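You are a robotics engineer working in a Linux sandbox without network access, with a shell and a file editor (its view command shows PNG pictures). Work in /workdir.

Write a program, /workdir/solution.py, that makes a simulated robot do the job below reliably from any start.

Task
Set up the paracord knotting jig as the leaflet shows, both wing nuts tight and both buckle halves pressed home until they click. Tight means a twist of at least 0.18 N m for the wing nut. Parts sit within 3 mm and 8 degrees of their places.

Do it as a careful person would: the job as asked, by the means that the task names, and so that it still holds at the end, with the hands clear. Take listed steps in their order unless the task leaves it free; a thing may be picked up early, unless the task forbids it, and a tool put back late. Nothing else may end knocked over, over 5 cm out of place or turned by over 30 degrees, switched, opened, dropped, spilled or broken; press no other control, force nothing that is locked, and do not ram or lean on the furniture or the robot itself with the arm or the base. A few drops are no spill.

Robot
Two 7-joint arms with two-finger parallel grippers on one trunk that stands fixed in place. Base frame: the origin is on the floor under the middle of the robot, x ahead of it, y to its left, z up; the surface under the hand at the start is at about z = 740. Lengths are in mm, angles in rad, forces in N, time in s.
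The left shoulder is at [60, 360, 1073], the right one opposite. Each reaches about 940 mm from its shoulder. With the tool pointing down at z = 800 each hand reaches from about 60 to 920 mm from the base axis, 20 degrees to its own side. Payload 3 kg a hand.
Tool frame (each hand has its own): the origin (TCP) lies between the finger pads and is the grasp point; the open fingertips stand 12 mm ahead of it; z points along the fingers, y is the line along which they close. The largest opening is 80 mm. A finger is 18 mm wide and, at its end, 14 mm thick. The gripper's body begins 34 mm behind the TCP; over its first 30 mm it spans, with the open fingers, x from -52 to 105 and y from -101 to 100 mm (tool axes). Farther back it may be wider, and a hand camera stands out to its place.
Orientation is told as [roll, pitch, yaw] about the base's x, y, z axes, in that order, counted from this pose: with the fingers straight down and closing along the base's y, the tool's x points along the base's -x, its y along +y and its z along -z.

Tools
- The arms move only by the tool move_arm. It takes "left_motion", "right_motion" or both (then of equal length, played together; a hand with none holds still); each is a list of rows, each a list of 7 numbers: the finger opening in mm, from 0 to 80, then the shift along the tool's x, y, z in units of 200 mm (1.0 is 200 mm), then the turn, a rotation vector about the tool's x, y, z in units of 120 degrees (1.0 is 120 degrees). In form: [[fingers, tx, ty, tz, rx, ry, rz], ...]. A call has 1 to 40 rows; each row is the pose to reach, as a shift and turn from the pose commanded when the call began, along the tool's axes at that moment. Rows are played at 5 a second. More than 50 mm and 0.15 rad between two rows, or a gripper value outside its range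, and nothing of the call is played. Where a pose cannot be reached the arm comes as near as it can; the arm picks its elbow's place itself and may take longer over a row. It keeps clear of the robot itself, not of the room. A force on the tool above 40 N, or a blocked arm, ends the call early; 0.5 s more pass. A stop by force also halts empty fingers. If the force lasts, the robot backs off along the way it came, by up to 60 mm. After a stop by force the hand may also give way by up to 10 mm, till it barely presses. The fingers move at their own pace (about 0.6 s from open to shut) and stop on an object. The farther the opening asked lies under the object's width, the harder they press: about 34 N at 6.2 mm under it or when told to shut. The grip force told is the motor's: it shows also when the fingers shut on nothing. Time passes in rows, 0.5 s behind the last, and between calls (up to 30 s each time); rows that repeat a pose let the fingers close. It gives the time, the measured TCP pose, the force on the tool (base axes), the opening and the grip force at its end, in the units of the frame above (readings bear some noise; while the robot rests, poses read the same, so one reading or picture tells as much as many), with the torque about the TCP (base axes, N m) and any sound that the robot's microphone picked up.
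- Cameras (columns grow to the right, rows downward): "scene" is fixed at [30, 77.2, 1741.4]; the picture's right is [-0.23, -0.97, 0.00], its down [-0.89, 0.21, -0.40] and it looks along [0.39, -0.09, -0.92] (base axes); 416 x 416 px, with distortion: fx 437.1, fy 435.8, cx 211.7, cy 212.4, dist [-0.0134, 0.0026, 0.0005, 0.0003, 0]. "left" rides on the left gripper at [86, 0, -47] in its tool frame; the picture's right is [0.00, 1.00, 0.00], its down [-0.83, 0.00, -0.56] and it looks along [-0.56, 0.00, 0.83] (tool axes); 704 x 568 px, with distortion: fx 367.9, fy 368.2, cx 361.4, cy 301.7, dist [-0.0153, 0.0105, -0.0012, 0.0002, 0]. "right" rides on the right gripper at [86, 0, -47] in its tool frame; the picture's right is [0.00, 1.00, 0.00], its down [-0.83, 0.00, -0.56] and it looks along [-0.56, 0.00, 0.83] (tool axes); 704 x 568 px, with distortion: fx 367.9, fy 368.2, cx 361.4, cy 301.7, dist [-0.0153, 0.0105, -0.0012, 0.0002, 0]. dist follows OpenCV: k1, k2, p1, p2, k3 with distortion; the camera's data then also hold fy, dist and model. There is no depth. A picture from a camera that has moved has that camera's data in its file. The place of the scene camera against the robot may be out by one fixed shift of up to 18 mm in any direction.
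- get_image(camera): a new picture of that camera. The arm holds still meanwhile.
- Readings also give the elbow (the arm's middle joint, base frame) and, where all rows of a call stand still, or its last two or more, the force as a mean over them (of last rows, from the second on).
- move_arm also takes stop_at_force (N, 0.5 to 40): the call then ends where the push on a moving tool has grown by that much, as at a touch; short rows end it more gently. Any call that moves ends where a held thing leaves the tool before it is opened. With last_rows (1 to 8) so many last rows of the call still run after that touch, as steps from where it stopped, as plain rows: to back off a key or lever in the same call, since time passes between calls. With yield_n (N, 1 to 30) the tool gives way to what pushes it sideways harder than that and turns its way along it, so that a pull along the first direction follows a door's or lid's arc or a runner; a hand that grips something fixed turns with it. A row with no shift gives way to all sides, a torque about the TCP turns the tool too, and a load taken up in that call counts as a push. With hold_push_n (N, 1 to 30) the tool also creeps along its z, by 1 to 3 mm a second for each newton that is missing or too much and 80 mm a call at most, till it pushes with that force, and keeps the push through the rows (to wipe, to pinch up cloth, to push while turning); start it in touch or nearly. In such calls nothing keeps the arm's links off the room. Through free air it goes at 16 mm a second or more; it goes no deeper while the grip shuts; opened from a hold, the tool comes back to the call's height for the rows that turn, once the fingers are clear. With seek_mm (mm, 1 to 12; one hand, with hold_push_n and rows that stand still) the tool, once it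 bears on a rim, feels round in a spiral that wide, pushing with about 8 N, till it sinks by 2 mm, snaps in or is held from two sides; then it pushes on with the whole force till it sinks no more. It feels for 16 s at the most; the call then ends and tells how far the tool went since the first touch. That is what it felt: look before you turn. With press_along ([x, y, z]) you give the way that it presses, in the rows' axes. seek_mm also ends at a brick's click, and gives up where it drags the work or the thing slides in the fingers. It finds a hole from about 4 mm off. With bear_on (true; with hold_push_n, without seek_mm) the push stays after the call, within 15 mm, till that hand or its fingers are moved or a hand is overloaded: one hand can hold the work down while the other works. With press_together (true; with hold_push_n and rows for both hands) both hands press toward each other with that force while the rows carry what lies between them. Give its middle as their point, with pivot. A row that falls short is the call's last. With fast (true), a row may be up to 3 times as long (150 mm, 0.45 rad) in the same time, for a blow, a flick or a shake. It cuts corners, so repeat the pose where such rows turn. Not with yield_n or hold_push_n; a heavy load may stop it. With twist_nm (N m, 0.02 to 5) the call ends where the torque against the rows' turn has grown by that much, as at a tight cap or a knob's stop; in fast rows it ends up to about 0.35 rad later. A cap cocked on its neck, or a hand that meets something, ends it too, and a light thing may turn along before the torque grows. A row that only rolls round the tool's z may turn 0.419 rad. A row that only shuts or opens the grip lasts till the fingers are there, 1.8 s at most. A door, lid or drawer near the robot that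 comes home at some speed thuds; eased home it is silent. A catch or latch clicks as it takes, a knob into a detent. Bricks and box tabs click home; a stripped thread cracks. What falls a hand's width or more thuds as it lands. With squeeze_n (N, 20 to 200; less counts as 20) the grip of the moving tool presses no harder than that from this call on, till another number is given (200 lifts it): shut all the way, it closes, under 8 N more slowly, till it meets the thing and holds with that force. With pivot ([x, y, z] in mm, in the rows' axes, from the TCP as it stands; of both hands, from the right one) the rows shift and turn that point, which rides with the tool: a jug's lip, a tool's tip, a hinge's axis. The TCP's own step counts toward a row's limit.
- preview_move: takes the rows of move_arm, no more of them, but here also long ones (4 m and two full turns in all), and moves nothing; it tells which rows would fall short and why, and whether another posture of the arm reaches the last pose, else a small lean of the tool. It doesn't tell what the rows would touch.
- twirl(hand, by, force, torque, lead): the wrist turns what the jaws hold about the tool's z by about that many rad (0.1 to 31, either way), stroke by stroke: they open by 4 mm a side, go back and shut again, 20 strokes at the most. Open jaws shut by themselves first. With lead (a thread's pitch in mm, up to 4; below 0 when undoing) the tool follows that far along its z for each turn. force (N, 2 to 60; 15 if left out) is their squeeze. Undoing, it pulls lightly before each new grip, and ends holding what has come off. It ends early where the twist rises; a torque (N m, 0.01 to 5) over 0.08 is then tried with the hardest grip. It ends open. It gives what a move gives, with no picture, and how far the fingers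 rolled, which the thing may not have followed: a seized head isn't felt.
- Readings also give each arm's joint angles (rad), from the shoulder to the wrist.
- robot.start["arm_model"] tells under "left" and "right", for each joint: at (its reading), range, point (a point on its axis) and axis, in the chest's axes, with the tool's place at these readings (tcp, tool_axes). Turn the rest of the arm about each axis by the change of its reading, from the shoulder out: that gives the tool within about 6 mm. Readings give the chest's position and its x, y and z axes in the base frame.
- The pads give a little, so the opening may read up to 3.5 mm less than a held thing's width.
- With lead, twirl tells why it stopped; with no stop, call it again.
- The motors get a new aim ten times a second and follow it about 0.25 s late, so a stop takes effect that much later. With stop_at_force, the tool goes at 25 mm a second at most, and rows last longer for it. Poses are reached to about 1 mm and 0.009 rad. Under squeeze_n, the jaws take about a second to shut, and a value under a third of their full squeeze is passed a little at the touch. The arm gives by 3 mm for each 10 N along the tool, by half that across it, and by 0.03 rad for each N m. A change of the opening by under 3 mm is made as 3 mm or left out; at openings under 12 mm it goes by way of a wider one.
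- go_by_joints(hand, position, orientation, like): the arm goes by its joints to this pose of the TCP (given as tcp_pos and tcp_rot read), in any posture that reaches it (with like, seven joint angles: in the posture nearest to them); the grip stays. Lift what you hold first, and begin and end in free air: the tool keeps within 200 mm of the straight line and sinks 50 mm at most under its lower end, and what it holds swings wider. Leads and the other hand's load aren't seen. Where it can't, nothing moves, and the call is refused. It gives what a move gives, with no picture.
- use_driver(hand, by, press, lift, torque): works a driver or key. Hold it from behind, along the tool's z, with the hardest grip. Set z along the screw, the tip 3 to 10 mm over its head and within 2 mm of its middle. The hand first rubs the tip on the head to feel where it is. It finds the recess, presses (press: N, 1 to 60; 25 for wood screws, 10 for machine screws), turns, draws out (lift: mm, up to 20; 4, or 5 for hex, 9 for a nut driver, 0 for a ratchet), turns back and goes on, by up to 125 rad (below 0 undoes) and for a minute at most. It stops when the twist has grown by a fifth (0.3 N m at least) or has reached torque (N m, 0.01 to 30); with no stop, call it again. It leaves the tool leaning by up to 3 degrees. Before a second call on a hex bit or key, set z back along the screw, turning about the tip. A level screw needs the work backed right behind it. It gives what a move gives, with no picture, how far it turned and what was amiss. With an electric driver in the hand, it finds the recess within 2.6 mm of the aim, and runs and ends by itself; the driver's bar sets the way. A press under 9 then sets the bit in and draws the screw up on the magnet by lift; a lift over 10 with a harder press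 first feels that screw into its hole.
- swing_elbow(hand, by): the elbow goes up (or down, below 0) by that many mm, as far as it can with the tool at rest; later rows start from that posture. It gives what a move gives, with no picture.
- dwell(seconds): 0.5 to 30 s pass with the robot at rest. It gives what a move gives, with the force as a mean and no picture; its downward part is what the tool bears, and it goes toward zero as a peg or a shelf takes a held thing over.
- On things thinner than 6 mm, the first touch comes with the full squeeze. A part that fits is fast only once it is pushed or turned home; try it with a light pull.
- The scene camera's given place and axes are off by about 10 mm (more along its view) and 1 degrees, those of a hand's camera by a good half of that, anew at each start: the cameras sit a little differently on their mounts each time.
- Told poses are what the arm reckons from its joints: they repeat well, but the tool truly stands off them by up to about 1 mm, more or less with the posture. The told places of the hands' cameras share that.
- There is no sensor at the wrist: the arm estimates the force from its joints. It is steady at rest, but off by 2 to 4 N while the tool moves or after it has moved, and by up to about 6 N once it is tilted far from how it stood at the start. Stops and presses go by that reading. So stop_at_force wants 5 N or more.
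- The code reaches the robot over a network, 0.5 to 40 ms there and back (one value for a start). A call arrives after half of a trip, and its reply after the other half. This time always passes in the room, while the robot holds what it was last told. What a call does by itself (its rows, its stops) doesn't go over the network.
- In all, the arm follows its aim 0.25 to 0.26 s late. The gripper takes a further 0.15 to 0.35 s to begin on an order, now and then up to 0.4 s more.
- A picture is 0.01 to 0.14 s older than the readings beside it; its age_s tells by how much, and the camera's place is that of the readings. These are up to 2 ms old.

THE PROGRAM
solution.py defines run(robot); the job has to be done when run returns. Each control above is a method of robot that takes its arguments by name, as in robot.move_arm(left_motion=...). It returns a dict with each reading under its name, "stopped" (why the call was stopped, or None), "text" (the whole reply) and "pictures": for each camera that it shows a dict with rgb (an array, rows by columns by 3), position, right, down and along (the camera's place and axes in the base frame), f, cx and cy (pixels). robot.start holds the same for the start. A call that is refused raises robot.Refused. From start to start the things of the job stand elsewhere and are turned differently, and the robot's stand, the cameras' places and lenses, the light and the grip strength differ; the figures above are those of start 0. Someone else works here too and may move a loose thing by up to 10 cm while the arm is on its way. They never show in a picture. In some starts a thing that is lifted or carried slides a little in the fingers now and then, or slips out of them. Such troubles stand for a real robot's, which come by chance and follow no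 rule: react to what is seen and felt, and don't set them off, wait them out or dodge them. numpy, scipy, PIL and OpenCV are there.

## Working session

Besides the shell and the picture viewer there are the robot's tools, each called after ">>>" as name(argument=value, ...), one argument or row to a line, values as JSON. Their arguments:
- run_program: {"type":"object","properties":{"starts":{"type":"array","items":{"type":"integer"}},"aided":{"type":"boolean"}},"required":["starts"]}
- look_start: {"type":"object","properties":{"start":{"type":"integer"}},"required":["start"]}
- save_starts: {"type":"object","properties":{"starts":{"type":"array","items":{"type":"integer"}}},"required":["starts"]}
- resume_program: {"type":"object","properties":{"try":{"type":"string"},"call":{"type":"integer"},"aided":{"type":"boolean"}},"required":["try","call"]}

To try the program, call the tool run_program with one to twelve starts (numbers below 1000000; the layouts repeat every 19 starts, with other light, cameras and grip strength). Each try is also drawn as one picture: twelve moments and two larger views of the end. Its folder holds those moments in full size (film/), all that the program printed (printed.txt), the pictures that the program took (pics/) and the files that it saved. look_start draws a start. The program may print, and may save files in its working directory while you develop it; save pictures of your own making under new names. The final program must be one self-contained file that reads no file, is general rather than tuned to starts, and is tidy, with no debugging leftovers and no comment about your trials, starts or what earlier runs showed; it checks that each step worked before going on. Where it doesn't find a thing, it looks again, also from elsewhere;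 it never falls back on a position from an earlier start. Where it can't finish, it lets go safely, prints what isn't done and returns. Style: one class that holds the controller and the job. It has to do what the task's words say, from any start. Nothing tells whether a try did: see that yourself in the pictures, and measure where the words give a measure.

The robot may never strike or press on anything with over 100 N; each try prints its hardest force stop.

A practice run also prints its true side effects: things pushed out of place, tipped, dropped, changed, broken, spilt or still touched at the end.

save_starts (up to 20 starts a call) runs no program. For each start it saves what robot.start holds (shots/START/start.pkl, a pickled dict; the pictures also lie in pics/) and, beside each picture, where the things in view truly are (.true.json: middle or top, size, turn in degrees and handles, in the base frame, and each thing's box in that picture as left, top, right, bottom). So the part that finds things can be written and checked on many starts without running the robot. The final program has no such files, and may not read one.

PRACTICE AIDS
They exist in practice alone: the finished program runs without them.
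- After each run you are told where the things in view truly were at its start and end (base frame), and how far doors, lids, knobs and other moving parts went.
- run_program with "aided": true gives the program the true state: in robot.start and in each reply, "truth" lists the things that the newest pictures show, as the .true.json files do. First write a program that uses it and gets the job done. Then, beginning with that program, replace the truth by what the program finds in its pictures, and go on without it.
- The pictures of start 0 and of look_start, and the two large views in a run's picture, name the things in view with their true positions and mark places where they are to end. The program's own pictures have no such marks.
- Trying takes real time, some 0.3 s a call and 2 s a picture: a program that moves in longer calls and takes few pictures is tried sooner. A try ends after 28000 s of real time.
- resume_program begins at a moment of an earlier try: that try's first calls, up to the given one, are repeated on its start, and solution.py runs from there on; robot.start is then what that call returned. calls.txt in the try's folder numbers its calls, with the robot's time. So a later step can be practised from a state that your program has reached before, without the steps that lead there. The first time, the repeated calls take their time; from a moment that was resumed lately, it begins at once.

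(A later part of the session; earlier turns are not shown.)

```bash
cd /workdir; cat src/a_geom.py src/b_shape.py src/c_view.py src/d_parts.py
```

```text
import re
from contextlib import suppress
from functools import cache
from itertools import product
from types import SimpleNamespace as Record

import cv2
import numpy as np
from scipy.ndimage import gaussian_filter
from scipy.spatial import ConvexHull
from scipy.spatial.transform import Rotation

# ---------------------------------------------------------------- poses (4 x 4, mm)

X, Y, Z = np.eye(3)
TOOL_DOWN = np.diag([-1.0, 1.0, -1.0])


def pose(position=(0, 0, 0), turn=(0, 0, 0)):
    """A pose from a position and a rotation vector or matrix."""
    turn = np.asarray(turn, float)
    result = np.eye(4)
    result[:3, :3] = turn if turn.ndim == 2 else Rotation.from_rotvec(turn).as_matrix()
    result[:3, 3] = position
    return result


def flat(x, y, z, yaw=0.0):
    return pose((x, y, z), Z * yaw)


def inverse(T):
    return np.linalg.inv(T)


def apply(T, points):
    return np.asarray(points, float) @ T[:3, :3].T + T[:3, 3]


def moved(T, shift):
    return pose(T[:3, 3] + shift, T[:3, :3])


def turn_of(T):
    return Rotation.from_matrix(T[:3, :3]).as_rotvec()


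def yaw_of(T):
    return np.arctan2(T[1, 0], T[0, 0])


def wrap(angle, period=2 * np.pi):
    return (angle + period / 2) % period - period / 2


def norm(v):
    return np.linalg.norm(v, axis=-1)


def unit(v):
    return v / np.maximum(norm(v), 1e-9)[..., None]


def changed(record, **fields):
    return Record(**{**vars(record), **fields})


def other_than(records, *left_out):
    return [record for record in records if not any(record is other for other in left_out)]


def tool_pose(position, yaw=0.0, lean=0.0):
    """The tool pointing down; a lean above 0 lowers its camera side."""
    return flat(*position, yaw) @ pose(turn=TOOL_DOWN) @ pose(turn=-Y * lean)


# ---------------------------------------------------------------- shapes: convex pieces and surface marks

def box(xs, ys, zs):
    return np.array([(x, y, z) for x in xs for y in ys for z in zs], float)


def circle(x, y, z, radius, count=24):
    a = np.arange(count) * 2 * np.pi / count
    return np.column_stack([x + radius * np.cos(a), y + radius * np.sin(a), np.full(count, z)])


def rectangle(x, y, z, length, width):
    return np.array([(x + i * length / 2, y + j * width / 2, z) for i, j in ((1, 1), (-1, 1), (-1, -1), (1, -1))])


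def lathe(profile, x=0.0, y=0.0):
    """A convex body of revolution from (height, radius) pairs."""
    return np.vstack([circle(x, y, z, radius) for z, radius in profile])


def shape(pieces, marks=(), step=1.5):
    """Points along all edges, with the normals of the two faces that meet there.

    Marks are closed outlines on faces, anticlockwise as seen from outside."""
    edges, planes = [], []
    for piece in pieces:
        hull = ConvexHull(piece)
        planes.append(np.unique(hull.equations.round(4), axis=0))
        normals = hull.equations[:, :3]
        for face, others in enumerate(hull.neighbors):
            for corner, other in enumerate(others):
                if other > face and normals[face] @ normals[other] < 0.9999:
                    edges.append((*piece[np.delete(hull.simplices[face], corner)], normals[face], normals[other], 0))
    for mark in marks:
        out = unit(np.cross(mark[1] - mark[0], mark[2] - mark[1]))
        edges += [(a, b, out, out, 1) for a, b in zip(mark, np.roll(mark, 1, axis=0))]
    rows = []
    for a, b, first, second, is_mark in edges:
        length = norm(b - a)
        count = max(1, round(length / step))
        for t in (np.arange(count) + 0.5) / count:
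            rows.append([*(a + t * (b - a)), *(b - a) / length, *first, *second, is_mark, length / count / step])
    rows = np.array(rows)
    sparse = rows[np.unique(np.floor(rows[:, :3] / 4), axis=0, return_index=True)[1], :3]
    return Record(sparse=np.vstack([sparse, *pieces]), points=rows[:, :3], along=rows[:, 3:6], first=rows[:, 6:9], second=rows[:, 9:12],
                  mark=rows[:, 12] > 0, weight=rows[:, 13], crease=(rows[:, 6:9] * rows[:, 9:12]).sum(1) < 0.6,
                  planes=np.vstack(planes), starts=np.cumsum([0] + [len(p) for p in planes[:-1]]), pieces=pieces)


def only(body, chosen):
    """The same body with only the chosen edge points."""
    keys = "points", "along", "first", "second", "mark", "weight", "crease"
    return changed(body, **{key: getattr(body, key)[chosen] for key in keys})


def hidden(body, T, points, eye):
    """Which of the points the body at pose T hides from the eye."""
    back = inverse(T)
    near = apply(back, points) @ body.planes[:, :3].T + body.planes[:, 3] + 0.15
    far = body.planes[:, :3] @ apply(back, eye) + body.planes[:, 3] + 0.15
    with np.errstate(divide="ignore", invalid="ignore"):
        t = near / (near - far)
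    enters = np.maximum.reduceat(np.where(near > 0, np.where(far > 0, 2.0, t), 0.0), body.starts, axis=1)
    leaves = np.minimum.reduceat(np.where((near <= 0) & (far > 0), t, 1.0), body.starts, axis=1)
    return (enters < leaves).any(1)


# ---------------------------------------------------------------- pictures and edge fitting

def told_pose(picture):
    u, _, v = np.linalg.svd(np.column_stack([picture[key] for key in ("right", "down", "along")]))
    return pose(picture["position"], u @ v)


def make_view(picture, told, mount=np.eye(4)):
    """A picture freed of distortion, with its camera's pose; mount corrects the told pose."""
    rgb = np.asarray(picture["rgb"], np.float32)
    lens = np.array([[picture["f"], 0, picture["cx"]], [0, picture.get("fy", picture["f"]), picture["cy"]], [0, 0, 1]])
    maps = cv2.initUndistortRectifyMap(lens, np.array(picture.get("dist", [0.0] * 5)), None, lens, rgb.shape[1::-1], 5)
    image = cv2.remap(rgb, *maps, cv2.INTER_CUBIC, borderMode=cv2.BORDER_REPLICATE).clip(0, 255)
    return Record(image=image, told=told, camera=told @ mount, lens=lens, focal=lens.diagonal()[:2],
                  blockers=[], masks={}, fields={})


def behind(view, blockers):
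    """The same view, with these (body, pose) in the way."""
    return changed(view, blockers=blockers, masks={})


def project(view, points):
    local = apply(inverse(view.camera), points)
    return local[..., :2] / np.maximum(local[..., 2:], 1.0) * view.focal + view.lens[:2, 2]


def sample(image, pixels):
    grid = np.asarray(pixels, np.float32).reshape(len(pixels), -1, 2)
    values = cv2.remap(image, grid, None, cv2.INTER_LINEAR, borderMode=cv2.BORDER_REPLICATE)
    return values.reshape(*np.shape(pixels)[:-1], -1)


def in_sight(view, points, border=4):
    pixels = project(view, points)
    seen = (pixels > border).all(1) & (pixels < np.array(view.image.shape[1::-1]) - 1 - border).all(1)
    for body, T in view.blockers:
        if seen.any():
            seen[seen] = ~hidden(body, T, points[seen], view.camera[:3, 3])
    return seen


def outline(view, body, T):
    """The body's edge points that show in the view, or None; share is the part not cut off or covered."""
    eye = view.camera[:3, 3]
    sight = unit(apply(inverse(T), eye) - body.points)
    first, second = (body.first * sight).sum(1), (body.second * sight).sum(1)
    rim = (first > 0) != (second > 0)
    facing = np.minimum(first, second) > 0.12
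    index = np.flatnonzero(rim | facing & (body.crease | body.mark))
    index = index[~hidden(body, T, apply(T, body.points[index]), eye)]
    points = apply(T, body.points[index])
    tangent = project(view, points + 0.5 * body.along[index] @ T[:3, :3].T) - project(view, points)
    length = 2 * norm(tangent) * norm(points - eye) / view.focal[0]
    weight = body.weight[index] * np.minimum(length, 1) * np.where(rim | body.mark, 1.0, 0.4)[index]
    seen = in_sight(view, points)
    if seen.sum() < 8:
        return None
    tangent = unit(tangent[seen])
    return Record(points=points[seen], pixels=project(view, points[seen]), tangent=tangent, weight=weight[seen],
                  normal=tangent[:, ::-1] * [1, -1], share=weight[seen].sum() / weight.sum())


def stress_colour(values):
    """Changes of colour count more than changes of brightness, which shadows make too."""
    return 1.5 * values - values.mean(-1, keepdims=True)


def find_edges(view, line, reach):
    """For each outline point the offset (px) of the best edge along its normal, and that edge's strength."""
    steps = np.arange(-reach - 1.5, reach + 1.6, 0.5)
    spots = (line.pixels[:, None, None] + steps[:, None, None] * line.normal[:, None, None]
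             + np.array([-1.0, 0.0, 1.0])[:, None] * line.tangent[:, None, None])
    profile = sample(view.image, spots).mean(2)
    slope = profile[:, 3:] + profile[:, 2:-1] - profile[:, 1:-2] - profile[:, :-3]
    strength = norm(stress_colour(slope / (profile.mean(1, keepdims=True) + 12))) / 2
    left, middle, right = strength[:, :-2], strength[:, 1:-1], strength[:, 2:]
    at = (steps[2:-3] + steps[3:-2]) / 2
    peaks = np.where((middle >= left) & (middle > right), middle, 0.0)
    best = np.argmax(peaks / (peaks + 0.25) * np.exp(-0.5 * (at / reach) ** 2), axis=1)
    a, b, c, peak = (v[np.arange(len(best)), best] for v in (left, middle, right, peaks))
    return at[best] + np.clip(0.25 * (a - c) / np.minimum(a - 2 * b + c, -1e-6), -0.25, 0.25), peak


def pixel_rates(view, line, T):
    """How far each outline point moves along its normal (px) per mm and rad of the frame T."""
    local = apply(inverse(view.camera), line.points)
    scaled = line.normal * view.focal / local[:, 2:]
    push = np.column_stack([scaled, -(scaled * local[:, :2]).sum(1) / local[:, 2]]) @ view.camera[:3, :3].T
    return np.hstack([push @ T[:3, :3], np.cross(line.points - T[:3, 3], push) @ T[:3, :3]])


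def edge_trust(offset, strength, reach):
    return strength ** 2 / (strength ** 2 + 0.12 ** 2) / (1 + (offset / (0.3 * reach)) ** 2)


def support(view, body, T):
    """The part of the outline that lies on edges of the picture, and the part that is in sight."""
    line = outline(view, body, T)
    if line is None:
        return 0.0, 0.0
    offset, strength = find_edges(view, line, 2)
    hits = strength ** 2 / (strength ** 2 + 0.1 ** 2) * np.exp(-0.5 * (offset / 0.8) ** 2)
    return np.average(hits, weights=line.weight), line.share


def refine(views, body, T, frame, slack, reaches=(4, 3, 2, 1.5, 1.5)):
    """Fit the pose to the edges. It may shift and turn in the given frame by about slack (3 mm, 3 rad)."""
    slack, state = np.asarray(slack, float), np.zeros(6)
    held = inverse(frame) @ T
    for reach in reaches:
        now = frame @ pose(state[:3], state[3:])
        found = [(v, line) for v in views if (line := outline(v, body, now @ held))]
        if not found:
            break
        rates = np.vstack([pixel_rates(v, line, now) for v, line in found]) * slack
        offset, strength = np.hstack([find_edges(v, line, reach) for v, line in found])
        weight = np.hstack([line.weight for _, line in found])
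        step, drift = np.zeros(6), state / np.maximum(slack, 1e-9)
        for width in (2.0, 1.3, 1.0):
            trust = weight * edge_trust(offset - rates @ step, strength, reach * width)
            step = np.linalg.solve(rates.T * trust @ rates + np.eye(6), rates.T @ (trust * offset) - drift)
        state += step * slack
    return frame @ pose(state[:3], state[3:]) @ held


def firmness(view, body, T):
    """How firmly the edges in the view hold the pose: the inverse of its covariance, in its own axes."""
    line = outline(view, body, T)
    if line is None:
        return np.zeros((6, 6))
    rates = pixel_rates(view, line, T)
    return rates.T * (line.weight * edge_trust(*find_edges(view, line, 1.5), 1.5)) @ rates


def edge_field(view, blur):
    """Per pixel the three entries of the colour gradient's tensor."""
    if blur not in view.fields:
        smooth = stress_colour(np.log(cv2.GaussianBlur(view.image, (0, 0), blur) + 12))
        gx, gy = (cv2.Sobel(smooth, cv2.CV_32F, *d) * (0.25 * blur) for d in ((1, 0), (0, 1)))
        view.fields[blur] = np.dstack([(gx * gx).sum(2), (gx * gy).sum(2), (gy * gy).sum(2)])
    return view.fields[blur]


def sweep(view, body, poses, span, axes=(X, Y), blur=1.2):
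    """Slide each pose by up to span along two axes; gives (score, pose) of its best place, best first."""
    results = []
    for T in poses:
        line = outline(view, body, T)
        if line is None:
            continue
        keep = slice(None, None, 1 + len(line.points) // 160)
        points, pixels, (nx, ny) = line.points[keep], line.pixels[keep], line.normal[keep].T[:, :, None]
        step = 1.3 * blur * norm(T[:3, 3] - view.camera[:3, 3]) / view.focal[0]
        ticks = np.arange(-int(span / step), int(span / step) + 1) * step
        shifts = np.array([(a, b) for a in ticks for b in ticks])
        rates = np.stack([project(view, points + axis) - pixels for axis in axes], 1)
        xx, xy, yy = np.moveaxis(sample(edge_field(view, blur), pixels[:, None] + shifts @ rates), -1, 0)
        across = np.maximum(xx * nx * nx + 2 * xy * nx * ny + yy * ny * ny, 0)
        edge = np.maximum(np.sqrt(across) - np.sqrt(np.maximum(xx + yy - across, 0)), 0)
        scores = np.average(edge / (edge + 0.2), axis=0, weights=line.weight[keep])
        results.append((scores.max(), moved(T, shifts[scores.argmax()] @ np.array(axes))))
    return sorted(results, key=lambda r: -r[0])


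# ---------------------------------------------------------------- the jig (origins on the parts' undersides, z up)

def both(half):
    return -half, half


TABLE = 740.0
STUDS = {"red": -175.0, "blue": 73.0}
STUD_Y, STUD_HEIGHT = -22.0, 44.0
PEG_HOLES, FID_HOLE, HOLE_Y = (-160.0, -105.0, -50.0, 5.0), 60.0, 38.0
POCKET_X, BOARD_HEIGHT = 150.0, 20.0
BOARD_HALF, RACK_HALF = np.array([200.0, 55.0]), np.array([105.0, 48.0])
ROD_PLACES = [(i * 14.5, j * 14.5) for i in (1, -1) for j in (1, -1)]

BOARD = shape(
    [box(both(200), both(55), (-18.4, 0))]
    + [lathe([(0, 2.9), (43, 2.9)], x, STUD_Y) for x in STUDS.values()]
    + [lathe([(0, 2.9), (11, 2.9)], x, STUD_Y) for x in (STUDS["red"] + 30, STUDS["blue"] - 30)],
    [circle(x, HOLE_Y, 0, 4.2) for x in PEG_HOLES]
    + [circle(FID_HOLE, HOLE_Y, 0, 3.4), rectangle(-60, 14.1, 0, 260.2, 12.2), rectangle(POCKET_X, 0, 0, 57.2, 57.2)],
    step=2.5)

RULER = shape([box((-191, 71), (7.5, 20.7), (-1, 0))], step=300)
RACK = shape([box(both(105), both(48), (-BOARD_HEIGHT, 0))], step=2.5)
RACK_HOLES = {"rod": [(x, y) for x in (-75.5, -25, 25, 75.5) for y in both(24)], "fid": [(75, 20), (-75, -20)]}
LEAFLET = shape([apply(pose(turn=Y * 0.56), box((0, 3), both(212), (0, 300)))], step=4)
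STAND = shape([*LEAFLET.pieces, box((0, 185), both(212), (0, 3))], step=4)
SURROUNDINGS = [shape([piece], step=4000) for piece in (  # from the foot of the leaflet, behind the board's middle
    box(both(2000), both(2000), (-40, 0)),  # the bench
    box((196, 400), both(2000), (0, 2000)),  # the wall, with its light switch
    box((-330, 195), (-2000, -550), (0, 70)), box((-20, 195), (-2000, -550), (0, 270)))]  # the next workplace


def prongs(x, zs):
    return [box((x - 2.1, x + 2.1), (y - 2, y + 2), zs) for y in (-8.7, 0, 8.7)]


def strap_loop(z):
    sides = [box(both(3.6), (sign * 11.7, sign * 14.8), (z, z + 6)) for sign in (1, -1)]
    return sides + [box(both(3.4), both(14.8), (z + 6, z + 10.6))]


def square_plate(half, height, hole, *more):
    return shape([box(both(half), both(half), (0, height))], [circle(*p, height, hole) for p in ROD_PLACES] + [*more])


END_BLOCK, MATE_X = box(both(43.9), both(19.9), (0, 26)), 33.0
END_HOLES = [circle(x, 0, 26, 3.6) for x in (-28, 2)]
WING = [(6.5, 2.5), (15.0, 6.9), (17.7, 19.1), (12.0, 20.0), (6.5, 9.0)]
BODIES = {
    "red block": shape([END_BLOCK, box((27.9, 38.1), both(14.8), (26, 45.8))],
                       END_HOLES + [rectangle(MATE_X, 0, 45.8, 6.6, 23.4)]),
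    "blue block": shape([END_BLOCK, box((27.9, 38.1), both(14.8), (26, 30)), *prongs(MATE_X, (30, 47.7))], END_HOLES),
    "collar": shape([lathe([(0, 10.05), (1, 11.05), (8.7, 11.05), (9.7, 10.05)])], [circle(0, 0, 9, 3.5)], 1.0),
    "wing nut": shape([lathe([(0, 7.4), (11, 7.4)])]
                      + [np.array([(x, sign * r, z) for r, z in WING for x in both(1.5)]) for sign in (1, -1)],
                      [circle(0, 0, 11, 3.2)], 1.0),
    "orange buckle": shape([box(both(5.2), both(14.8), (16.5, 26.2)), *prongs(0, (0, 16.5)), *strap_loop(26.2)], step=1.0),
    "purple buckle": shape([box(both(5.2), both(14.8), zs) for zs in ((0, 18.3), (18.3, 21.8))] + strap_loop(21.8),
                           [rectangle(0, 0, 0, 6.6, 23.2)[::-1]], 1.0),
    "rod block": square_plate(28, 36, 5.45, circle(0, 0, 36, 6.05)),
    "ball": shape([lathe([(14.25 * (1 - np.cos(a)), 14.25 * np.sin(a) + 0.01) for a in np.linspace(0, np.pi, 13)])]),
    "rod": shape([lathe([(0, 3.2), (1.8, 5), (82.7, 5)]), lathe([(82.7, 3), (94, 3), (95.4, 1.85)])]),
    "spacer": square_plate(25, 10, 3.75),
    "peg": shape([lathe([(0, 2.25), (1.6, 3.85), (15.2, 3.85)]), lathe([(15.2, 6.85), (17.8, 6.85), (22.3, 4.8)]),
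                  lathe([(22.3, 4.8), (27.3, 4.8)]),
                  lathe([(27.3, 4.8), (30.5, 6.85), (38.6, 6.85), (40.7, 4.9)])], [circle(0, 0, 40.7, 4.9)], 1.0),
    "fid": shape([lathe([(0, 1.5), (1.4, 2.9), (66, 2.9), (79.7, 0.85)])]),
}


def rest(body, turn, period, level=0.0, seat=0.0):
    """A way to lie: the part's pose over its middle on the ground, its extent and the turn that repeats it.

    Level is the height at which its colour shows best from above, seat how deep it stands in a rack's hole."""
    corners = apply(pose(turn=turn), np.vstack(body.pieces))
    low, high = corners.min(0), corners.max(0)
    volumes = np.array([ConvexHull(piece).volume for piece in body.pieces])
    core = np.vstack([0.55 * piece[::1 + len(piece) // 9] + 0.45 * piece.mean(0)
                      for piece, share in zip(body.pieces, volumes / volumes.max()) if share > 0.045])
    return Record(pose=pose([*-(low + high)[:2] / 2, -low[2] - seat], turn), size=high - low, period=period, seat=seat,
                  upright=not np.any(turn), rolled=abs(pose(turn=turn)[2, 1]) > 0.25,
                  level=(level or 0.7 * (high - low)[2]) - seat, body=only(body, body.points[:, 2] >= seat - 0.1),
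                  core=core[core[:, 2] >= seat])


def make_kind(name, count, tone, level, period, rolls=(), seat=0.0):
    """A kind of part. It may stand in a rack or on the ground, or lie on its side, rolled by one of these angles."""
    body = BODIES[name]
    standing = rest(body, Z * 0, period, level)
    lying = [rest(body, turn_of(pose(turn=Y * np.pi / 2) @ pose(turn=Z * roll)), 2 * np.pi) for roll in rolls]
    return Record(name=name, count=count, tone=tone, body=body, period=period, standing=standing, lying=[*lying, None][0],
                  rests=[rest(body, Z * 0, period, level, seat)] * (seat > 0) + [standing, *lying])


KINDS = {kind.name: kind for kind in [
    make_kind("red block", 1, "red", 22, 2 * np.pi),
    make_kind("blue block", 1, "blue", 22, 2 * np.pi),
    make_kind("collar", 2, "white", 8, 0),
    make_kind("wing nut", 2, "steel", 14, np.pi, [0, 0.17, -0.17, 0.34, -0.34]),
    make_kind("orange buckle", 1, "red", 32, np.pi, [0], 15),
    make_kind("purple buckle", 1, "purple", 27, np.pi, [0], 15),
    make_kind("rod block", 1, "dark wood", 30, np.pi / 2),
    make_kind("ball", 1, "yellow", 17, 0),
    make_kind("rod", 4, "steel", 89, 0, [0], 15),
    make_kind("spacer", 1, "black", 8, np.pi / 2),
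    make_kind("peg", 4, "yellow", 37, 0, [0], 15),
    make_kind("fid", 1, "green", 60, 0, [0], 15),
]}
SEARCH_ORDER = ["red block", "blue block", "rod block", "spacer", "ball", "collar", "orange buckle", "purple buckle",
                "peg", "fid", "rod", "wing nut"]  # the plainest first
```

```bash
cd /workdir; cat src/e_hand.py src/f_colour.py src/g_find.py
```

```text
# ---------------------------------------------------------------- the hand and its camera

def fingers(opening):
    """The finger ends as their own camera sees them, in the tool frame."""
    side = [(-7.7, -6.15), (9.0, -6.15), (9.0, 8.2), (7.0, 10.8), (-5.7, 10.8), (-7.7, 8.2)]
    pieces = []
    for sign in (1, -1):
        y = lambda *offsets: [sign * (opening / 2 + offset) for offset in offsets]
        pieces += [np.array([(x, at, z) for x, z in side for at in ys]) for ys in (y(-0.45, 9.1), y(9.1, 14.0))]
        pieces.append(np.vstack([box((-7.7, 9), y(7.9, 15.3), [-6.16]), box(both(10.5), y(15.2, 23.1), [-20.3])]))
    return shape(pieces, step=1.0)


@cache
def finger_cover(opening):
    """What the fingers hide from a camera, with a little margin."""
    ys = [sign * (opening / 2 + np.array([-0.7, 15.0, 18.0, 36.0])) for sign in (1, -1)]
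    return shape([np.vstack([box(both(9.8), y[:2], (-6.5, 11.5)), box(both(12), y[2:], [-36])]) for y in ys], step=50)


def twist_map(T, frame):
    """Turns a small motion, told in the frame's axes, into the same motion in T's axes."""
    D = inverse(T) @ frame
    R = D[:3, :3]
    return np.block([[R, np.cross(D[:3, 3], R.T).T], [np.zeros((3, 3)), R]])


def seat_camera(view):
    """The camera's rough seat on its mount, from where it sees the open fingers."""
    pads, bare = fingers(view.opening), changed(view, blockers=[], camera=view.told)
    right, down, _ = view.told[:3, :3].T
    sight = unit(view.tool[:3, 3] - view.told[:3, 3])
    tries = [moved(view.tool, sight * depth) for depth in np.arange(-24, 24.1, 1.2)]
    seats = [refine([bare], pads, T, T, [3] * 3 + [0.01] * 3, (5, 4, 3, 2, 1.5))
             for _, T in sweep(bare, pads, tries, 18, (right, down), 2.0)[:8]]
    seat = max(seats, key=lambda T: support(bare, pads, T)[0])
    mount = inverse(view.told) @ view.tool @ inverse(seat) @ view.told
    view.camera = view.told @ mount
    return mount


def calibrate(views, board):
    """The camera's true seat on its mount and the board's pose, from views of the board and the open fingers."""
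    pads, mount = fingers(views[0].opening), seat_camera(views[0])
    bare = [behind(view, []) for view in views]
    state, start = np.r_[mount[:3, 3], turn_of(mount), np.zeros(4)], board
    spread = np.array([9, 9, 9, 0.015, 0.015, 0.015, 9, 9, 2, 0.1])
    wobble = np.diag(np.array([0.3] * 3 + [0.001] * 3) ** 2)
    for round_, reaches in enumerate([(7, 5, 4, 3, 2), (4, 3, 2, 1.5), (2, 1.5, 1.5)]):
        normal = np.diag(spread ** -2.0)
        pull = -normal @ state
        for view, clear in zip(views, bare):
            view.camera = clear.camera = view.told @ mount
            guess = board if round_ else sweep(view, BOARD, [board], 14, blur=2.0)[0][1]
            for seen, body, T, begin in ((view, BOARD, board, guess), (clear, pads, view.tool, view.tool)):
                fit = refine([seen], body, begin, T, [3] * 3 + [0.02] * 3, reaches)
                trust = firmness(seen, body, fit) / 4
                trust = np.linalg.solve(np.eye(6) + trust @ wobble * (1.0 if body is BOARD else 0.5), trust)
                gap = np.r_[(inverse(T) @ fit)[:3, 3], turn_of(inverse(T) @ fit)]
                rates = np.hstack([-twist_map(T, view.camera), np.eye(6)[:, [0, 1, 2, 5]] * (body is BOARD)])
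                normal += rates.T @ trust @ rates
                pull += rates.T @ trust @ gap
        state = state + np.linalg.solve(normal, pull)
        mount, board = pose(state[:3], state[3:6]), start @ flat(*state[6:])
    for view in views:
        view.camera = view.told @ mount
    return mount, board


# ---------------------------------------------------------------- colours, as logarithms against the green mat

TONES = {  # ranges of brightness, red over green and blue over green
    "mat": [(-9, 9), (-0.25, 0.28), (-0.25, 0.2)],
    "red": [(-9, 9), (1.15, 9), (-9, 0.45)],
    "blue": [(-9, 9), (-9, 0.5), (0.45, 9)],
    "purple": [(-9, 9), (0.55, 9), (0.5, 9)],
    "yellow": [(-9, 9), (0.15, 1.2), (-9, -0.52)],
    "green": [(-9, 9), (-9, 0.15), (-9, -0.35)],
    "white": [(0.7, 9), (0.36, 0.76), (0.05, 0.42)],
    "steel": [(-0.3, 9), (0.36, 0.76), (0.05, 0.42)],
    "black": [(-9, 0.25), (0.33, 0.76), (0.08, 0.45)],
    "light wood": [(0.4, 9), (0.6, 1.05), (-0.5, -0.08)],
    "dark wood": [(-9, 0.62), (0.7, 1.2), (-0.45, 0.12)],
}
LOOKS = {"white": "steel"}
DULL_TONES = ("white", "steel", "black", "dark wood")  # the room around the mat has these too


def mat_colour(image):
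    """The mat's mean colour, or None where too little of it shows."""
    red, green, blue = np.moveaxis(image[::3, ::3], -1, 0)
    mat = (green > 1.3 * red) & (green > 1.1 * blue) & (green < 1.9 * blue) & (green > 25)
    return np.median(image[::3, ::3][mat], axis=0) if mat.mean() > 0.04 else None


def tone_mask(view, tone):
    if "log" not in view.fields:
        log = np.log((cv2.GaussianBlur(view.image, (0, 0), 0.8) + 2) / (view.mat + 2))
        view.fields["log"] = np.dstack([log.mean(2), log[..., 0] - log[..., 1], log[..., 2] - log[..., 1]])
    if tone not in view.fields:
        low, high = np.array(TONES[tone]).T
        view.fields[tone] = ((view.fields["log"] > low) & (view.fields["log"] < high)).all(2).astype(np.float32)
    return view.fields[tone]


# ---------------------------------------------------------------- finding things

def clear_mask(view):
    """Where nothing that is known blocks the view."""
    if len(view.blockers) not in view.masks:
        mask = view.masks[len(view.blockers)] = np.ones(view.image.shape[:2], np.float32)
        for body, T in view.blockers:
            for piece in body.pieces:
                pixels = project(view, apply(T, piece)).clip(-3000, 3000).astype(np.int32)
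                cv2.fillConvexPoly(mask, cv2.convexHull(pixels), 0.0)
        mask[[0, -1]] = mask[:, [0, -1]] = 0
    return view.masks[len(view.blockers)]


def make_grid(low, high, step):
    xs, ys = (np.arange(a, b, step) for a, b in zip(low, high))
    return Record(places=np.dstack(np.meshgrid(xs, ys)), step=step, size=(len(xs), len(ys)))


def tone_map(views, tone, grid, z):
    """For each grid place at level z: the share of the views that show the tone there, and how many views show it."""
    votes, seen = np.zeros((2, *grid.size[::-1]), np.float32)
    for view in views:
        back = inverse(view.camera)
        warp = view.lens @ np.column_stack([back[:3, :2] * grid.step, apply(back, [*grid.places[0, 0], z])])
        depth = apply(back, np.dstack([grid.places, np.full(votes.shape, z)]))[..., 2] if warp[2, :2].any() else 1
        shown, clear = (cv2.warpPerspective(mask, warp, grid.size, flags=cv2.INTER_LINEAR | cv2.WARP_INVERSE_MAP)
                        for mask in (tone_mask(view, tone), clear_mask(view)))
        votes += shown * clear * (depth > 0)
        seen += clear * (depth > 0)
    return votes / np.maximum(seen, 0.5), seen


def inside(T, half, places):
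    """Which places lie over the rectangle with this pose and half size."""
    return (abs((places[..., :2] - T[:2, 3]) @ T[:2, :2]) < half).all(-1)


def patch_scores(share, grid, size, band, yaw):
    """Weighs a turned rectangle against the two fullest of the four bands along its sides."""
    reach = int((norm(np.array(size)) / 2 + 1.5 * band) / grid.step) + 1
    places = np.dstack(np.meshgrid(*[np.arange(-reach, reach + 1) * grid.step] * 2))
    x, y = np.array(size) / 2
    zones = [((0, 0), (x, y))] + [((sign * (x + band), 0), (band / 2, y)) for sign in (1, -1)] \
        + [((0, sign * (y + band)), (x, band / 2)) for sign in (1, -1)]
    kernels = [inside(flat(0, 0, 0, yaw) @ flat(*middle, 0), half, places).astype(np.float32) for middle, half in zones]
    inner, *sides = (cv2.filter2D(share, -1, kernel / kernel.sum(), borderType=0) for kernel in kernels)
    return inner - np.sort(sides, axis=0)[2:].mean(0)


def find_patches(share, grid, size, band, yaws, count, allowed=1.0):
    """The best places (score, x, y, yaw) for a rectangle of one tone, each at least its width from the others."""
    scores = np.array([patch_scores(share, grid, size, band, yaw) for yaw in yaws])
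    best, found = scores.max(0) * allowed, []
    for _ in range(count):
        at = np.unravel_index(best.argmax(), best.shape)
        found.append((best[at], *grid.places[at], yaws[scores[:, at[0], at[1]].argmax()]))
        best[inside(flat(*found[-1][1:3], 0, found[-1][3]), np.maximum(size, 13) * 0.9, grid.places)] = 0
    return found


def find_mat(views, grid, z):
    """The pose and half size of the mat on the bench."""
    mat = cv2.morphologyEx((tone_map(views, "mat", grid, z)[0] > 0.6).astype(np.uint8), cv2.MORPH_OPEN, np.ones((3, 3)))
    _, labels, stats, _ = cv2.connectedComponentsWithStats(mat)
    large = 1 + np.flatnonzero(stats[1:, cv2.CC_STAT_AREA] > 0.1 * stats[1:, cv2.CC_STAT_AREA].max())
    middle, size, angle = cv2.minAreaRect(grid.places[np.isin(labels, large)].astype(np.float32))
    return flat(*middle, z, np.radians(angle)), np.array(size) / 2


def backing(views, body, T):
    """How well the edges of all views bear out the pose."""
    hits, shares = np.array([support(view, body, T) for view in views]).T
    return (hits * shares).sum() / max(shares.sum(), 0.8)


def find_slabs(views, body, tone, grid, z, size):
    """The board or the racks: (backing, pose) of the likeliest places, best first."""
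    share, seen = tone_map(views, tone, grid, z)
    share = np.where(seen > 0.5, (share + 1 - tone_map(views, "mat", grid, z)[0]) / 2, 0.4).astype(np.float32)
    results = []
    for _, x, y, yaw in find_patches(share, grid, size, 14, np.arange(45) * np.pi / 45, 4):
        view = max(views, key=lambda v: support(v, body, flat(x, y, z, yaw))[1])
        fits = []
        for turn in (0, np.pi):
            tries = sweep(view, body, [flat(x, y, z, yaw + turn + d) for d in np.arange(-3, 4) * 0.02], 14, blur=1.5)
            fits += [refine(views, body, T, T, [4, 4, 0, 0, 0, 0.03]) for _, T in tries[:1]]
        results += sorted([(backing(views, body, T), T) for T in fits], key=lambda r: -r[0])[:1]
    return sorted(results, key=lambda r: -r[0])


def find_leaflet(views, board):
    """The leaflet's pose, from the part of the mat behind the board that its stand covers."""
    grid = make_grid(board[:2, 3] + (40, -400), board[:2, 3] + (300, 400), 3)
    covered = (tone_map(views, "mat", grid, TABLE)[0] < 0.1).astype(np.float32)
    guesses = [flat(x, y, TABLE, yaw) @ pose((-50, 0, 0))
               for _, x, y, yaw in find_patches(covered, grid, (100, 424), 12, np.arange(-10, 11) * 0.02, 3)]
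    views = [behind(view, view.blockers + [(BOARD, moved(board, 3 * X))]) for view in views]
    tries = [guesses[0] @ flat(0, 0, 0, angle) for angle in np.arange(-4, 5) * 0.02]
    guesses += [T for view in views[:2] for _, T in sweep(view, LEAFLET, tries, 70, blur=2.0)[:1]]
    fits = [refine(views, LEAFLET, T, T, [5, 8, 0, 0, 0, 0.02], (8, 6, 4, 3, 2)) for T in guesses]
    return max(fits, key=lambda T: backing(views, LEAFLET, T))


def likeness(views, kind, way, T):
    """How much the views show a part of this kind at this pose: by its edges and by its colour."""
    points, shown, seen = apply(T, way.core), 0.0, 0.0
    for view in views:
        pixels = project(view, points)
        clear = sample(clear_mask(view), pixels)
        shown += (sample(tone_mask(view, kind.tone), pixels) * clear).sum()
        seen += max(clear.sum(), 0.5 * in_sight(view, points).sum())
    return backing(views, way.body, T) * min(1.0, 0.3 + 2 * shown / max(seen, 1))


def lay(views, kind, way, ground, yaws, span):
    """The best fit of a part that rests this way near this spot of ground, turned by one of the yaws."""
    poses = [pose(ground[:3, 3], Z * yaw) @ pose(turn=ground[:3, :3]) @ way.pose for yaw in yaws]
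    shown = lambda view: in_sight(view, apply(poses[0], way.core)).mean()
    views = [view for view in views if shown(view) > 0.3]
    best = Record(kind=kind, score=0.0, pose=poses[0], way=way)
    for view in sorted(views, key=lambda v: norm(v.camera[:3, 3] - ground[:3, 3]) / shown(v) ** 2)[:2]:
        for _, T in sweep(view, way.body, poses, span)[:2]:
            middle = pose(apply(T, way.core).mean(0))
            T = refine(views, way.body, T, middle, [3, 3, 0, 0, 0, 0.1 * (way.period > 0)], (3, 2, 1.5, 1.5))
            score = likeness(views, kind, way, T)
            if score > best.score:
                best.score, best.pose = score, T
    return best


def fit_freely(views, kind, way, seed):
    """The best fit of a part near the seed, at any height and slant: first to its colour in the views, then to the edges."""
    views = [view for view in views if in_sight(view, seed + 20 * np.vstack([np.eye(3), -np.eye(3)])).any()]
    clears = [clear_mask(view) for view in views]
    aways = [cv2.distanceTransform((tone_mask(view, kind.tone) * clear < 0.5).astype(np.uint8), cv2.DIST_L2, 3)
             for view, clear in zip(views, clears)]
    random, centred = np.random.default_rng(0), moved(way.pose, -Z * way.size[2] / 2)
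    points, size = apply(centred, random.choice(kind.body.points, 50)) * 0.95, way.size.max()
    free = np.array([1, 1, 1, way.upright or kind.period > 0, 1, way.period > 0])
    states = np.r_[seed, 0, 0, 0] + free * random.normal(0, [size / 4, size / 4, 8, 0.25, 0.35, 9], (4000, 6))
    for width in 8 * 0.86 ** np.arange(16):
        cloud = points @ Rotation.from_euler("xyz", states[:, 3:]).inv().as_matrix() + states[:, None, :3]
        scores = np.zeros(len(states))
        for view, away, clear in zip(views, aways, clears):
            pixels = project(view, cloud)
            scores += np.maximum(np.exp(-sample(away, pixels) / width), 0.4 - sample(clear, pixels)).mean((1, 2))
        best = states[np.argsort(-scores)[:60]]
        states = np.repeat(best, 20, 0) + free * random.normal(0, 0.5 * width, (1200, 6)) / np.repeat([1, size / 2], 3)
    fits, middle = [], pose(best[0, :3], Rotation.from_euler("xyz", best[0, 3:]).as_matrix())
    for yaw, lift in product((0, np.pi), (0, -3, 3)):
        frame = moved(middle, Z * lift) @ flat(0, 0, 0, yaw)
        T = refine(views, way.body, frame @ centred, frame, free * np.repeat([3, 0.08], 3), (5, 4, 3, 3, 2, 1.5))
        fits.append(Record(kind=kind, score=likeness(views, kind, way, T), pose=T, way=way))
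    return max(fits, key=lambda fit: fit.score)


def find_strays(views, kind, grid, region):
    """Fits of parts that may have landed on top of something or lean against it."""
    levels, fits = TABLE + np.arange(4, 115, 6.0), []
    volume = np.array([share * np.minimum(seen, 3) * region for share, seen in (tone_map(views, kind.tone, grid, z) for z in levels)])
    volume = gaussian_filter(volume, (0.7, 2, 2))
    for _ in range(5):
        level, row, column = np.unravel_index(volume.argmax(), volume.shape)
        if volume[level, row, column] > 0.25:
            seed = np.r_[grid.places[row, column], levels[level]]
            fits += [fit_freely(views, kind, way, seed) for way in (kind.standing, kind.lying) if way]
        volume[:, norm(grid.places - grid.places[row, column]) < 30] = 0
    ground = lambda fit: fit.pose @ inverse(fit.way.pose)
    return [changed(fit, score=fit.score - 0.06) for fit in fits if ground(fit)[2, 2] > (0.8 if fit.way.upright else 0.5)]


def find_candidates(views, kind, way, grid, scene, region, count, thorough):
    """Fits of parts that lie this way in the region: on the table, on or in a rack, or on the board."""
    on_racks = np.any([inside(T, RACK_HALF, grid.places) for T in scene.racks], axis=0)
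    on_board = inside(scene.board, BOARD_HALF, grid.places)
    top, spots = scene.board[2, 3], []
    counted = inside(scene.mat, scene.mat_half + 6, grid.places) | (kind.tone not in DULL_TONES)
    levels = [(top - BOARD_HEIGHT, ~on_racks & ~on_board), (top, on_racks | on_board & thorough)]
    for z, allowed in [(top, on_racks)] if way.seat else levels:
        share = tone_map(views, kind.tone, grid, z + way.level)[0] * counted
        yaws = np.arange(0, min(way.period, np.pi), np.pi / 12) if way.period else [0.0]
        if (share * allowed * region).any():
            patches = find_patches(share, grid, way.size[:2] * 0.95, 8, yaws, count, allowed & region)
            spots += [(*patch, z) for patch in patches if patch[0] > 0.08]
    spots = [spot[1:] for spot in sorted(spots, reverse=True)[:count] if spot[0] > 0.3 * max(spots)[0] or thorough]
    holes = [apply(T, (*hole, 0)) for T in scene.racks for hole in RACK_HOLES.get(kind.name, []) if way.seat]
    spots += [(x, y, 0, z) for x, y, z in holes if region[norm(grid.places - (x, y)) < 3].any()]
    turns = np.arange(0, way.period, min(0.17, 7 / norm(way.size[:2]))) if way.period else np.zeros(1)
    return [lay(views, kind, way, flat(x, y, z, yaw), turns, 6 + 0.14 * max(way.size[:2])) for x, y, yaw, z in spots]


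def covers(body, T, places, margin):
    """Which places lie under the body, or within the margin of it."""
    sides = ConvexHull(apply(T, np.vstack(body.pieces))[:, :2]).equations
    return (places[..., :2] @ sides[:, :2].T + sides[:, 2]).max(-1) < margin


def overlaps(part, others):
    """Whether the part takes up much the same ground as one of the others."""
    core = apply(part.pose, part.way.core)
    return any(covers(other.kind.body, other.pose, core, 1).mean() > 0.3 for other in others)


def find_parts(views, kind, count, grid, scene, region, others, thorough=False):
    """Up to count parts of one kind in the region that stand clear of the others."""
    for other in others:
        region = region & ~covers(other.kind.body, other.pose, grid.places, 3)
    candidates = find_strays(views, kind, grid, region) if thorough else []
    for way in kind.rests:
        candidates += find_candidates(views, kind, way, grid, scene, region, count + 2 + 4 * thorough, thorough)
        chosen = []
        for part in sorted(candidates, key=lambda c: -c.score):
            if part.score > 0.36 and not overlaps(part, [*others, *chosen]):
                chosen.append(part)
        if kind.name == "rod" and len(chosen) >= count and not thorough:
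            break
    return chosen[:count]
```

```bash
cd /workdir; cat src/h_space.py src/i_steps.py
```

```text
# ---------------------------------------------------------------- room to move

SHOULDER = np.array([60.0, 360.0, 1073.0])
UPPER_ARM, FOREARM = 326.6, 392.8
ROLL_RANGE, WRIST_BACK, ARM_FOLDED, ARM_STRAIGHT = 2.75, -0.45, 210.0, 708.0


@cache
def hand_shape(opening):
    """The hand in the tool frame. The finger ends are cut short, since they have to come near the ground."""
    pieces = [np.vstack([box(both(22), both(102), [-34]), box(both(33), both(103), (-50, -105))]),
              box((-53, -30), both(22), (-46, -100)),
              np.vstack([box([30], both(25), (-44, -100)), box([106], both(25), (-57, -100))]),
              lathe([(-100, 55), (-300, 60)])[::2]]
    for sign in (1, -1):
        y = lambda outer: (sign * opening / 2, sign * (opening / 2 + outer))
        pieces += [box(both(9), y(14), (-6, 8)), np.vstack([box(both(9), y(15), [-6]), box(both(12), y(34), [-34])])]
    return shape(pieces, step=7)


def distance(body, T, points):
    """How far the nearest of the points lies outside the body."""
    over = apply(inverse(T), points) @ body.planes[:, :3].T + body.planes[:, 3]
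    return np.maximum.reduceat(over, body.starts, axis=1).min(initial=999.0)


def gaps(body, T, obstacles):
    """The body's gap to each obstacle (body, pose) that is near."""
    mine, result = apply(T, body.sparse), [99.0]
    for other, U in obstacles:
        theirs = apply(U, other.sparse)
        near_them = ((mine > theirs.min(0) - 25) & (mine < theirs.max(0) + 25)).all(1)
        near_me = ((theirs > mine.min(0) - 25) & (theirs < mine.max(0) + 25)).all(1)
        if near_them.any() or near_me.any():
            result.append(min(distance(other, U, mine[near_them]), distance(body, T, theirs[near_me])))
    return np.array(result)


def nearby(obstacles, T):
    """The obstacles that a hand at this place might touch."""
    return [(body, U) for body, U in obstacles if distance(body, U, T[:3, 3] + Z * [[0], [80]]) < 170]


def attitude(side, T):
    """The tool's swing off the vertical (two angles), its yaw, and its roll off the middle of the last joint."""
    axis = np.cross(-Z, T[:3, 2])
    swing = unit(axis) * np.arctan2(norm(axis), -T[2, 2])
    middle = np.arctan2(T[1, 3] - side * SHOULDER[1], T[0, 3] - SHOULDER[0]) - side * np.pi / 4
    roll = wrap(yaw_of(pose(turn=-swing) @ T @ pose(turn=TOOL_DOWN)) - middle)
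    return np.array([swing[0], swing[1], middle + roll]), roll


def between(side, start, end, shift, turn):
    """Poses from start to end at most this far apart, turning the way that the last joint can go."""
    first, last = attitude(side, start)[0], attitude(side, end)[0]
    way = end[:3, 3] - start[:3, 3]
    count = int(np.ceil(max(norm(way) / shift, norm(last - first) / turn, 1)))
    poses = []
    for t in np.arange(1, count + 1) / count:
        angles = first + t * (last - first)
        poses.append(pose(start[:3, 3] + t * way, [*angles[:2], 0]) @ tool_pose((0, 0, 0), angles[2]))
    return poses


def leeway(side, T):
    """How much nearer to the shoulder the wrist could come (mm) and how much farther, and the wrist's bend."""
    flange = T[:3, 3] - 207 * T[:3, 2] - SHOULDER * (1, side, 1)
    wrist = flange - 88 * unit(flange - (flange @ T[:3, 2]) * T[:3, 2])
    length = norm(wrist)
    corner = np.clip((FOREARM ** 2 + length ** 2 - UPPER_ARM ** 2) / (2 * FOREARM * length), -1, 1)
    bend = np.arccos(wrist @ T[:3, 2] / length) - np.arccos(corner) - 0.21
    return min(length - ARM_FOLDED, 200 * (bend - WRIST_BACK)), ARM_STRAIGHT - length, bend


def into_reach(side, T, least=(25, 25)):
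    """The pose, moved away from the shoulder or toward it till the arm has that much leeway both ways."""
    for _ in range(150):
        folded, stretched = np.less(leeway(side, T)[:2], least)
        if folded == stretched:
            break
        T = moved(T, (2 if folded else -2) * unit((T[:3, 3] - SHOULDER * (1, side, 1)) * (1, 1, 0)))
    return T


def above(T, height):
    """The tool drawn up from this pose, in the plane of its pads."""
    return moved(T, height * unit(Z - T[2, 1] * T[:3, 1]))


def strain(side, T):
    """How awkward the pose is for the arm on this side; infinite where it is out of reach."""
    (inward, outward, bend), roll, across = leeway(side, T), abs(attitude(side, T)[1]), max(0, -side * T[1, 3])
    if min(inward, outward) < 0 or roll > ROLL_RANGE or across > 340:
        return np.inf
    return 1.5 * np.exp(-outward / 25) + 1.5 * np.exp(-inward / 12) + 0.6 * np.exp(-bend / 0.3) \
        + 0.6 * (roll / ROLL_RANGE) ** 4 + 4 * np.exp((roll - ROLL_RANGE) / 0.08) \
        + 0.1 * abs(wrap(yaw_of(T) - np.pi)) + across / 500 + (across / 300) ** 4


def turns(period):
    """The turns about its axis after which a part looks the same."""
    return np.array([flat(0, 0, 0, yaw) for yaw in np.arange(0, 2 * np.pi - 0.01, period or np.pi / 12)])


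# ---------------------------------------------------------------- the leaflet's steps, and how each part is held

def make_step(name, base, place, entry, rest=3.0):
    """The part goes to this place on its base. It meets the base entry mm higher, and slides in freely to rest mm."""
    return Record(kind=KINDS[name], base=base, place=place, entry=entry, rest=rest)


ROD_FOOT, PITCH, TIGHT = 16.0, 1.0, 0.3
STEPS = [
    make_step("red block", "board", flat(STUDS["red"] + 28, STUD_Y, 0), STUD_HEIGHT),
    make_step("blue block", "board", flat(STUDS["blue"] - 28, STUD_Y, 0, np.pi), STUD_HEIGHT),
    *[make_step("collar", "board", flat(x, STUD_Y, 26), STUD_HEIGHT - 26) for x in STUDS.values()],
    *[make_step("wing nut", "board", flat(x, STUD_Y, 35), STUD_HEIGHT - 35, 8) for x in STUDS.values()],
    make_step("orange buckle", "red block", flat(MATE_X, 0, 30.5), 15.3, 10),
    make_step("purple buckle", "blue block", flat(MATE_X, 0, 30), 17.7, 13),
    make_step("rod block", "board", flat(POCKET_X, 0, -14), 14),
    make_step("ball", "rod block", flat(0, 0, 34.7), 2),
    *[make_step("rod", "rod block", flat(x, y, ROD_FOOT), 36 - ROD_FOOT) for x, y in ROD_PLACES],
    make_step("spacer", "rod block", flat(0, 0, ROD_FOOT + 82.7), 12),
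    *[make_step("peg", "board", flat(x, HOLE_Y, -14.6), 14) for x in PEG_HOLES[::-1]],
    make_step("fid", "board", flat(FID_HOLE, HOLE_Y, -15), 15),
]
PROBES = 0.8 * np.array([(0, 0), (1, 0), (-1, 0), (0, 1), (0, -1), (1, 1), (-1, -1), (1, -1), (-1, 1)])
FELT_HOME = "wing nut", "orange buckle", "purple buckle"  # their twist or click tells that they are in place

UPRIGHT_GRIPS = {  # width, then the TCP's places (along the pads, height): those for fitting, and more for carrying
    "red block": (40, [(-24, 22)], [(x, z) for x in (-35, -12, 5, 20, 34) for z in (22, 30)]),
    "collar": (22, [(0, 13)], []),
    "wing nut": (15.5, [(0, 14.5)], []),
    "orange buckle": (10.5, [(0, 31.5)], []),
    "purple buckle": (10.5, [(0, 24)], []),
    "rod block": (56, [(0, 29), (0, 38)], [(18, 34), (-18, 34)]),
    "ball": (28.5, [(0, 17.5), (0, 22)], []),
    "rod": (10, [(0, 76), (0, 84)], []),
    "spacer": (50, [(0, 13)], [(16, 13), (-16, 13)]),
    "peg": (13.7, [(0, 27), (0, 36)], []),
    "fid": (5.8, [(0, 56), (0, 64)], []),
}
UPRIGHT_GRIPS["blue block"] = UPRIGHT_GRIPS["red block"]
CROSSWISE_GRIPS = {  # on lying parts: width, and the TCP's place along the part; the first is the one to stand it up from
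    "wing nut": [(35.4, 20), (35.4, 14), (35.4, 24)],
    "orange buckle": [(30, 17), (30, 25), (30, 34)],
    "purple buckle": [(30, 1.5), (30, 9), (30, 17), (30, 29)],
    "rod": [(10, 42), (10, 20), (10, 66)],
    "peg": [(7.7, 4), (13.7, 24), (13.7, 36)],
    "fid": [(5.8, 24), (5.8, 40), (5.8, 56)],
}
LENGTHWISE_GRIPS = {  # width, and the TCP's places across the part
    "wing nut": (12.6, [0]), "orange buckle": (36.8, [0, 8, -8]), "purple buckle": (32.4, [0, 10, -10]), "peg": (40.7, [0]),
}
LEANS = (0.0, 0.18, -0.18, 0.35, -0.35, 0.52, -0.52, -0.7)
FINGER_ROOMS, WING_ROOM = (10.0, 20.0, 5.0), 32.0
HOVER, SLIDE = 70.0, 20.0  # the height to look from before a grip; how far a load may slide in the fingers


def lowest_grip(lean):
    """The TCP's height when the finger ends are just clear of the ground."""
    return 1.2 + 12.4 * np.cos(lean) + 9 * abs(np.sin(lean))


def upright_grip(kind, place, lean, flip, least=0.0):
    """The tool's pose on a standing part: on an end block across its width, on the others across their thickness."""
    yaw = 0.0 if kind.period > np.pi else np.pi / 2
    tool = flat(0, 0, max(place[1], least + lowest_grip(lean)), yaw) @ tool_pose((place[0], 0, 0), np.pi * flip, lean)
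    return Record(pose=tool, width=UPRIGHT_GRIPS[kind.name][0], place=place, lean=lean, flip=flip, slant=np.eye(4))


def lying_grip(way, width, along, lean, quarter=0, aside=0.0):
    """The tool's pose on a lying part, with the camera toward the part's foot or so many quarter turns from it."""
    tool = tool_pose((along - way.size[0] / 2, aside, lowest_grip(lean)), quarter * np.pi / 2, lean)
    return Record(pose=inverse(way.pose) @ tool, width=width, lean=lean, slant=np.eye(4))


def slanted(grips, axis, angle):
    """The same grips, come at askew about an axis of the part. The fingers turn the part into line as they shut."""
    return [changed(grip, slant=pose(grip.pose[:3, 3], axis * sign * angle) @ pose(-grip.pose[:3, 3]))
            for grip in grips for sign in (1, -1)]


def fitting_grips(kind, places, least=0.0):
    flips = range(1 + (kind.period > np.pi))
    return [upright_grip(kind, place, lean, flip, least) for lean in LEANS for place in places for flip in flips]


def carrying_grips(kind, way):
    """All grips on a part that rests this way."""
    if way.upright:
        grips = fitting_grips(kind, UPRIGHT_GRIPS[kind.name][1] + UPRIGHT_GRIPS[kind.name][2], way.seat)
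        by_the_head = [grip for grip in grips if kind.name == "peg" and not way.seat and grip.place[1] > 30]
        return grips + slanted(by_the_head, Y, 0.3) + slanted(by_the_head, Y, 0.55)
    length, asides = LENGTHWISE_GRIPS.get(kind.name, (0, []))
    crosswise = [lying_grip(way, *grip, lean, quarter) for grip in CROSSWISE_GRIPS[kind.name] for lean in LEANS
                 for quarter in (0, 2) if not way.rolled]
    lengthwise = [lying_grip(way, length, length / 2, lean, quarter, aside) for aside in asides for lean in LEANS
                  for quarter in (1, 3)]
    return crosswise + lengthwise + slanted(crosswise * ("buckle" in kind.name), X, 0.25)


def giving_grips(kind):
    """The grips on a lying part that leave its head to the other hand."""
    leans = {"orange buckle": (0.3, 0.42, 0.2), "purple buckle": (0.0,)}.get(kind.name, (0.0, 0.18))
    return [lying_grip(kind.lying, *CROSSWISE_GRIPS[kind.name][0], lean) for lean in leans]


def tipping_grips(way):
    """The grips on a lying nut, each with the tilt that is left when the hand has leant over as far as it can."""
    return [(lying_grip(way, *CROSSWISE_GRIPS["wing nut"][0], lean, 2 * (lean > 0)),
             np.pi / 2 - abs(lean) - (0.88 if lean > 0 else 0.62)) for lean in (0.18, 0.35, 0.5, -0.44, -0.6, -0.78)]
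```

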